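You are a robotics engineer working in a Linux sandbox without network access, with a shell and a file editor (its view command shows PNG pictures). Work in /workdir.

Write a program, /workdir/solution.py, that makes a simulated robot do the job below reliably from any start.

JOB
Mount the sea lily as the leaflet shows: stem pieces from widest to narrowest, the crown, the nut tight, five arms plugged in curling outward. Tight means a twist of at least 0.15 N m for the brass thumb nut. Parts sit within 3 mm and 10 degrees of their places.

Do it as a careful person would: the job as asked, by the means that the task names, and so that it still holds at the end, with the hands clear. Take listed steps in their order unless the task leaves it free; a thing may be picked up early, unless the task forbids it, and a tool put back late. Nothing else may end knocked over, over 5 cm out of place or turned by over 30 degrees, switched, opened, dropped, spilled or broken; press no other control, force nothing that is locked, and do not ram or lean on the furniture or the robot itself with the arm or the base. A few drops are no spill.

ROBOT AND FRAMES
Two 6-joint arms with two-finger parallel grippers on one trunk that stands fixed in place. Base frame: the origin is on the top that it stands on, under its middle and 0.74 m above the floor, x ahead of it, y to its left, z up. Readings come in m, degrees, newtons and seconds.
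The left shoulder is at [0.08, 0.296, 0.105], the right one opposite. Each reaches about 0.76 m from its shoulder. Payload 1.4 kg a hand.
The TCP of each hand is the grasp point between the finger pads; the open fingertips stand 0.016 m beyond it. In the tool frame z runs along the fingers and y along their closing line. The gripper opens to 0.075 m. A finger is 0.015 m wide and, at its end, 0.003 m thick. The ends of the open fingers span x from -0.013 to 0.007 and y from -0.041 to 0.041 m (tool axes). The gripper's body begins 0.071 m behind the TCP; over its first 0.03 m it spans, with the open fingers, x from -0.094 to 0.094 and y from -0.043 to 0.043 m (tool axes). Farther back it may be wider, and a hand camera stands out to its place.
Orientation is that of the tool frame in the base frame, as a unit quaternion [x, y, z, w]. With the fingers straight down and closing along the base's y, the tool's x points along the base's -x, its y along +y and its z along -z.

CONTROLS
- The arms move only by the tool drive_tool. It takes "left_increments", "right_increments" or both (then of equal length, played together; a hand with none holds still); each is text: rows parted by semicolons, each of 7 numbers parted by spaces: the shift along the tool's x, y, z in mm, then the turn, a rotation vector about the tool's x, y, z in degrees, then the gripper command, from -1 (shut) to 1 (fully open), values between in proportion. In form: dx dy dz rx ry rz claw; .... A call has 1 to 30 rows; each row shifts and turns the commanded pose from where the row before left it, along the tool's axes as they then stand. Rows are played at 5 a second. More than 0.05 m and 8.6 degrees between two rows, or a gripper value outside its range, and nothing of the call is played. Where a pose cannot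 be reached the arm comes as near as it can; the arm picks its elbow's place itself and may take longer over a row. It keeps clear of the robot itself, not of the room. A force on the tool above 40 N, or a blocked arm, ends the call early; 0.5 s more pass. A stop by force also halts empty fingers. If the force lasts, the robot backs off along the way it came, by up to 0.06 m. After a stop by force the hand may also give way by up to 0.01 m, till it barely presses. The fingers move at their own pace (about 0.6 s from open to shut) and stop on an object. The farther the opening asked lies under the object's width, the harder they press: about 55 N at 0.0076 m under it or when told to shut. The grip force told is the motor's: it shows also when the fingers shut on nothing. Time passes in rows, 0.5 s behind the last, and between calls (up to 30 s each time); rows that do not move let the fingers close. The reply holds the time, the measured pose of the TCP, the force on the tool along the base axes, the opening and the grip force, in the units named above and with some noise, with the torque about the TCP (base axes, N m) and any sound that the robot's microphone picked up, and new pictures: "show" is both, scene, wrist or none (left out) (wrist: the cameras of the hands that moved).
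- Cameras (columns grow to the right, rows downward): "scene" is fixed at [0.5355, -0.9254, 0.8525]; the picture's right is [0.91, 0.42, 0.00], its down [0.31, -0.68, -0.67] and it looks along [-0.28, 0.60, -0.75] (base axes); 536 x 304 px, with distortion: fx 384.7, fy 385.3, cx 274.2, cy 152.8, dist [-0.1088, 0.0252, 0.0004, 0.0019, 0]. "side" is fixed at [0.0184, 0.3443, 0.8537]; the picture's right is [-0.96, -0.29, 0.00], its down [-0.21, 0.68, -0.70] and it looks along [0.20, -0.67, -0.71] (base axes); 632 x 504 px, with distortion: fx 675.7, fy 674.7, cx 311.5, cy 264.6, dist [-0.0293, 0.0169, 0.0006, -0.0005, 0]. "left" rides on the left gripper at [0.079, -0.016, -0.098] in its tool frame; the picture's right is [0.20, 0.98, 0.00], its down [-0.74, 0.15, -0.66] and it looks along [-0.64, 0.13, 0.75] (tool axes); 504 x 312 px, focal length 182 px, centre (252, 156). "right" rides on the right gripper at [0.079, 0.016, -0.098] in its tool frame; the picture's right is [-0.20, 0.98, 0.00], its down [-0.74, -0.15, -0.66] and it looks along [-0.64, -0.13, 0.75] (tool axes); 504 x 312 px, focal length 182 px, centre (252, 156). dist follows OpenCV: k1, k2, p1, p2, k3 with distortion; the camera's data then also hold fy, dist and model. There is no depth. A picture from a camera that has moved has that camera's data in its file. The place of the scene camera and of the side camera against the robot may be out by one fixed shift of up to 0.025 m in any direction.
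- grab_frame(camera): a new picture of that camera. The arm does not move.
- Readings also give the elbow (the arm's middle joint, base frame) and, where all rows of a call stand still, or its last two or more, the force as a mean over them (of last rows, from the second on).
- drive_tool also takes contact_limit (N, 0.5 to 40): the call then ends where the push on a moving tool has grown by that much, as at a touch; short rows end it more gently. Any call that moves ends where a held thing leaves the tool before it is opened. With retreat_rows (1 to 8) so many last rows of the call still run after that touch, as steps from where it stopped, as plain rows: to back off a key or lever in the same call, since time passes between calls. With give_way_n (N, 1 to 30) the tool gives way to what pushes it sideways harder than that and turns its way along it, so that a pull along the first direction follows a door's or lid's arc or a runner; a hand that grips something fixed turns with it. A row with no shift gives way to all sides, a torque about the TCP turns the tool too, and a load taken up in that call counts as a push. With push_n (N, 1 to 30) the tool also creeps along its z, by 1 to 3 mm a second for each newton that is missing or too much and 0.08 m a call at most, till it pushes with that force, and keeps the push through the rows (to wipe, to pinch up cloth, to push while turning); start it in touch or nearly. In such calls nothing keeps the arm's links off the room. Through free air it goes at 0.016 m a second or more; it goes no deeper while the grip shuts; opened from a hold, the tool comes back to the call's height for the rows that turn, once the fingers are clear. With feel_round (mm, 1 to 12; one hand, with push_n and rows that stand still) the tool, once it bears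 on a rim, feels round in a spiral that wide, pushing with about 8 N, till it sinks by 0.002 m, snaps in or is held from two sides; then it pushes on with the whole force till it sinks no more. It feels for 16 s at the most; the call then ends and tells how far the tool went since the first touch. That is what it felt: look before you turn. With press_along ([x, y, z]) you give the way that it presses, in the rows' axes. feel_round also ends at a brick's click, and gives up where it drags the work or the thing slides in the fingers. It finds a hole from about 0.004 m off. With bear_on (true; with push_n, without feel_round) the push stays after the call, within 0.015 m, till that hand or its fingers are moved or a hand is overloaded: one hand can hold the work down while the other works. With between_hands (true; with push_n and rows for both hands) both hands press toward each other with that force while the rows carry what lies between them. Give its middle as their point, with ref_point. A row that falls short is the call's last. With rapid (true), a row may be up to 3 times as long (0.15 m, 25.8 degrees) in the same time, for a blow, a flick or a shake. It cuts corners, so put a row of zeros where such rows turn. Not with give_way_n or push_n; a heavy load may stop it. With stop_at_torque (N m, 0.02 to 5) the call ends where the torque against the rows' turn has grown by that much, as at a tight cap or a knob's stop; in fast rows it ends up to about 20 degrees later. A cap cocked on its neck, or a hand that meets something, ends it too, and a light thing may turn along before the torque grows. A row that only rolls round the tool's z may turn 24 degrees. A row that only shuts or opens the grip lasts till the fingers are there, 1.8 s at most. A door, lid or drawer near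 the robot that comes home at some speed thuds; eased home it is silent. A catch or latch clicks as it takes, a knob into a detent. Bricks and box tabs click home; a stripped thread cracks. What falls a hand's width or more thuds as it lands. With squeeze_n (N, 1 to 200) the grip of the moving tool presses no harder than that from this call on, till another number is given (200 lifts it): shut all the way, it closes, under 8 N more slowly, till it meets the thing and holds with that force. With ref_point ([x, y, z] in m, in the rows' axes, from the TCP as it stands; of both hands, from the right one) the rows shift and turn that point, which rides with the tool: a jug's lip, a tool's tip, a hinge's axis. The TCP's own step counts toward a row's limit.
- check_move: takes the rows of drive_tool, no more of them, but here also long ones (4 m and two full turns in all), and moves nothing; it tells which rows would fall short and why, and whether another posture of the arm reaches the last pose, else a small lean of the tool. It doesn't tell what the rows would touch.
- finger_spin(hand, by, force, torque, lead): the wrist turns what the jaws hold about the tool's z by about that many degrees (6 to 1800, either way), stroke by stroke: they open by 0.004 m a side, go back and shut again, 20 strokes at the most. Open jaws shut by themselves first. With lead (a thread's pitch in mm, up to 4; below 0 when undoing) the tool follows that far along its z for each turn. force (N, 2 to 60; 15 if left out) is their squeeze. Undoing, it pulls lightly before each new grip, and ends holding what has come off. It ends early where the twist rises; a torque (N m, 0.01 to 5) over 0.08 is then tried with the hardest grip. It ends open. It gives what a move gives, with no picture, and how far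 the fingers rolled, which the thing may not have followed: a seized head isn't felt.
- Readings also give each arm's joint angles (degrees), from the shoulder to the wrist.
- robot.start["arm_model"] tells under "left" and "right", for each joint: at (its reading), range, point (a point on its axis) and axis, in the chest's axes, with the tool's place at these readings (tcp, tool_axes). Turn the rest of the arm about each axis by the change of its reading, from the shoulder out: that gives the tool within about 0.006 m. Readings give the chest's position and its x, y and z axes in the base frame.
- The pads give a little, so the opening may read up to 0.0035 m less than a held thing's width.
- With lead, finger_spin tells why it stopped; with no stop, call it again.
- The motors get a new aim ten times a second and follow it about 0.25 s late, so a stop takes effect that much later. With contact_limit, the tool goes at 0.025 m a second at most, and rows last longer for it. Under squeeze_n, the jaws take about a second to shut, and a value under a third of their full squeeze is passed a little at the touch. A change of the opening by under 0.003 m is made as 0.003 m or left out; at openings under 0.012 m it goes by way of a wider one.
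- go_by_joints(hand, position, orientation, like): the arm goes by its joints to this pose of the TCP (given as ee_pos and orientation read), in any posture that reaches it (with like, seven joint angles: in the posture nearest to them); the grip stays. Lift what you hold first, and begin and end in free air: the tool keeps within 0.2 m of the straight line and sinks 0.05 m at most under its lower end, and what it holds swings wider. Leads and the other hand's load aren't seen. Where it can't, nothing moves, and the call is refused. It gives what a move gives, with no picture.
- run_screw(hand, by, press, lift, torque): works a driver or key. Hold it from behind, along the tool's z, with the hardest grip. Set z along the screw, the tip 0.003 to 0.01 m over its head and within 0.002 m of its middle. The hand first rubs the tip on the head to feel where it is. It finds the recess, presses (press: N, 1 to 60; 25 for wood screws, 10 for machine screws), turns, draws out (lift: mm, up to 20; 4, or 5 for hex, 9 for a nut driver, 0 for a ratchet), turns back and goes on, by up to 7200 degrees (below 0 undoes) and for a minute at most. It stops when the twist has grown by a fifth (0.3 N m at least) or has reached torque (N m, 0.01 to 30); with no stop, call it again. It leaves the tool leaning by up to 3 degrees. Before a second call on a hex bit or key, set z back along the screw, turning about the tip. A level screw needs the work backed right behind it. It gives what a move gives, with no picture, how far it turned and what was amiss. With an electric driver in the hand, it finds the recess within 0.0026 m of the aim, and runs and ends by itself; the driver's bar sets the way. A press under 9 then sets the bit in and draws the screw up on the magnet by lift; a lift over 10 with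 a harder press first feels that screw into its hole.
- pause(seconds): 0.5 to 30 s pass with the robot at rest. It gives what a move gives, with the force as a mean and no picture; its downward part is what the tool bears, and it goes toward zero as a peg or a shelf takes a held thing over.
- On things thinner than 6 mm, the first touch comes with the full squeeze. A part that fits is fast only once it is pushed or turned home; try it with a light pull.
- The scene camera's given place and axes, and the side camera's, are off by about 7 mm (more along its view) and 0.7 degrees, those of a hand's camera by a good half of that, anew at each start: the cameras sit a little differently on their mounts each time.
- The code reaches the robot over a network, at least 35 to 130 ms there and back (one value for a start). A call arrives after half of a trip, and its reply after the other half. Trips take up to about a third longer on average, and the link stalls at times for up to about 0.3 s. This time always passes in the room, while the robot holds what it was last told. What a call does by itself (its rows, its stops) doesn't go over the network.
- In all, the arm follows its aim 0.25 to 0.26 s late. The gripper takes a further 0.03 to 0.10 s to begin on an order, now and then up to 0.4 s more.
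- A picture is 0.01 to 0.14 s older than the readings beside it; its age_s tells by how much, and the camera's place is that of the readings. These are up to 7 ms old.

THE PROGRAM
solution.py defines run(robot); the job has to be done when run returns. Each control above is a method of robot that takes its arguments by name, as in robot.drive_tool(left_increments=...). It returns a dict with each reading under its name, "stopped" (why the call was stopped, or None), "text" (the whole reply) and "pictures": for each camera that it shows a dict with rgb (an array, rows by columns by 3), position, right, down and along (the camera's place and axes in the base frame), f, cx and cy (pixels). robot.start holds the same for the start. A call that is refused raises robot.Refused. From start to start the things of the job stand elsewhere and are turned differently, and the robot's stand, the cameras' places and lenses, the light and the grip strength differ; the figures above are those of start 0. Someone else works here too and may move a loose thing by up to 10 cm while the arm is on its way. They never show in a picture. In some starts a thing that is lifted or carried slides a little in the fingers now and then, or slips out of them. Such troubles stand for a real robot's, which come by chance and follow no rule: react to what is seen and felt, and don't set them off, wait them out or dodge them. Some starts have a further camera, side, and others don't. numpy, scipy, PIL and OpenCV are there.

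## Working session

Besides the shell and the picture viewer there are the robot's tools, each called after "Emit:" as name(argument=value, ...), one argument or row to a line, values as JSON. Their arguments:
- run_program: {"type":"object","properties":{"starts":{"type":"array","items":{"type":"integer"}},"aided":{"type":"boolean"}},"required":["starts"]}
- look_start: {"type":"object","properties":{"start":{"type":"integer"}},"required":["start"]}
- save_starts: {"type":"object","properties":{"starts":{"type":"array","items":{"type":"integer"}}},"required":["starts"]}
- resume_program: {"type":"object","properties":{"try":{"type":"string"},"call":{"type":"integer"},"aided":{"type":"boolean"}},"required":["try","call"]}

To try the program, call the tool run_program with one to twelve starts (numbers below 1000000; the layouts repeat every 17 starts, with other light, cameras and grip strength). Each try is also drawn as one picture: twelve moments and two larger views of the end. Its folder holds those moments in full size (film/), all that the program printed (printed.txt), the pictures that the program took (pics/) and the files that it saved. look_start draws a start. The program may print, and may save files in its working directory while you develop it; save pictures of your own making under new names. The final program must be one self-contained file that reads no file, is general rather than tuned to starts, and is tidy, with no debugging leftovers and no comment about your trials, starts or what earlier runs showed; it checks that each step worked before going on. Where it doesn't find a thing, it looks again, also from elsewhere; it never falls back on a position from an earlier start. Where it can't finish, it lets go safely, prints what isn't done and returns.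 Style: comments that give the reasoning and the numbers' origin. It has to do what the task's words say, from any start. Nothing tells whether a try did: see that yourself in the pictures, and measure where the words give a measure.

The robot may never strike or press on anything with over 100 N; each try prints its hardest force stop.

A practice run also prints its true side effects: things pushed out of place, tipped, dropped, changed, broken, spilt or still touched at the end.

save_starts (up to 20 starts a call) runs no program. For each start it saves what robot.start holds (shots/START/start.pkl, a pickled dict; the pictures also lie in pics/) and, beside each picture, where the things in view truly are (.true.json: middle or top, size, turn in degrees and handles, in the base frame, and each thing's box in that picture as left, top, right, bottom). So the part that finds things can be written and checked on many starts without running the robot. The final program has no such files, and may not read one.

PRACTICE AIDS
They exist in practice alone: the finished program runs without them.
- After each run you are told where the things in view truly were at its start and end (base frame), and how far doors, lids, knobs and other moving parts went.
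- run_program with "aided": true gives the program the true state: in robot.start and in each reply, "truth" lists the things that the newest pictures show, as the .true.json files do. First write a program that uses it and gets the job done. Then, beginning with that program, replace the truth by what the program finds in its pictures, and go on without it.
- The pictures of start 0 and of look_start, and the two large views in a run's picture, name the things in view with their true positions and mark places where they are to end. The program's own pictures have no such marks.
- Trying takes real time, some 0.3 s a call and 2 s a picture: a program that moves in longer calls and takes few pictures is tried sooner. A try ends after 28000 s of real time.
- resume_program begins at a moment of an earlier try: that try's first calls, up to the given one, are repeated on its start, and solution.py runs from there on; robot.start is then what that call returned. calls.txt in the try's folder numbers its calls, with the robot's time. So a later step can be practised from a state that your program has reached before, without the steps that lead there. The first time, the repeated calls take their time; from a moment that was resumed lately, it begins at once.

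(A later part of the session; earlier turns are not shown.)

View /workdir/runs/057_start99/film.png

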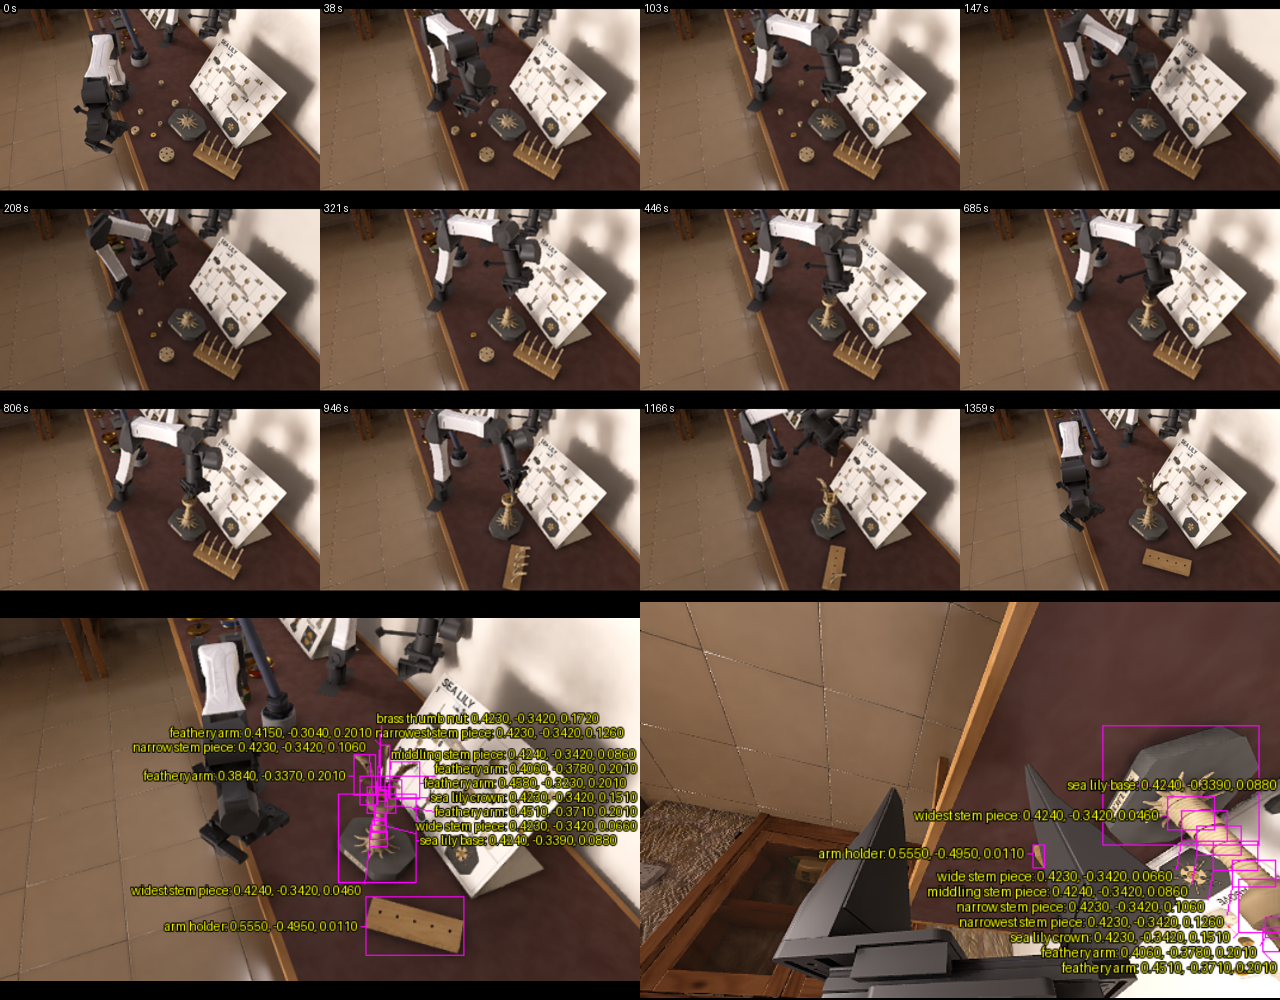

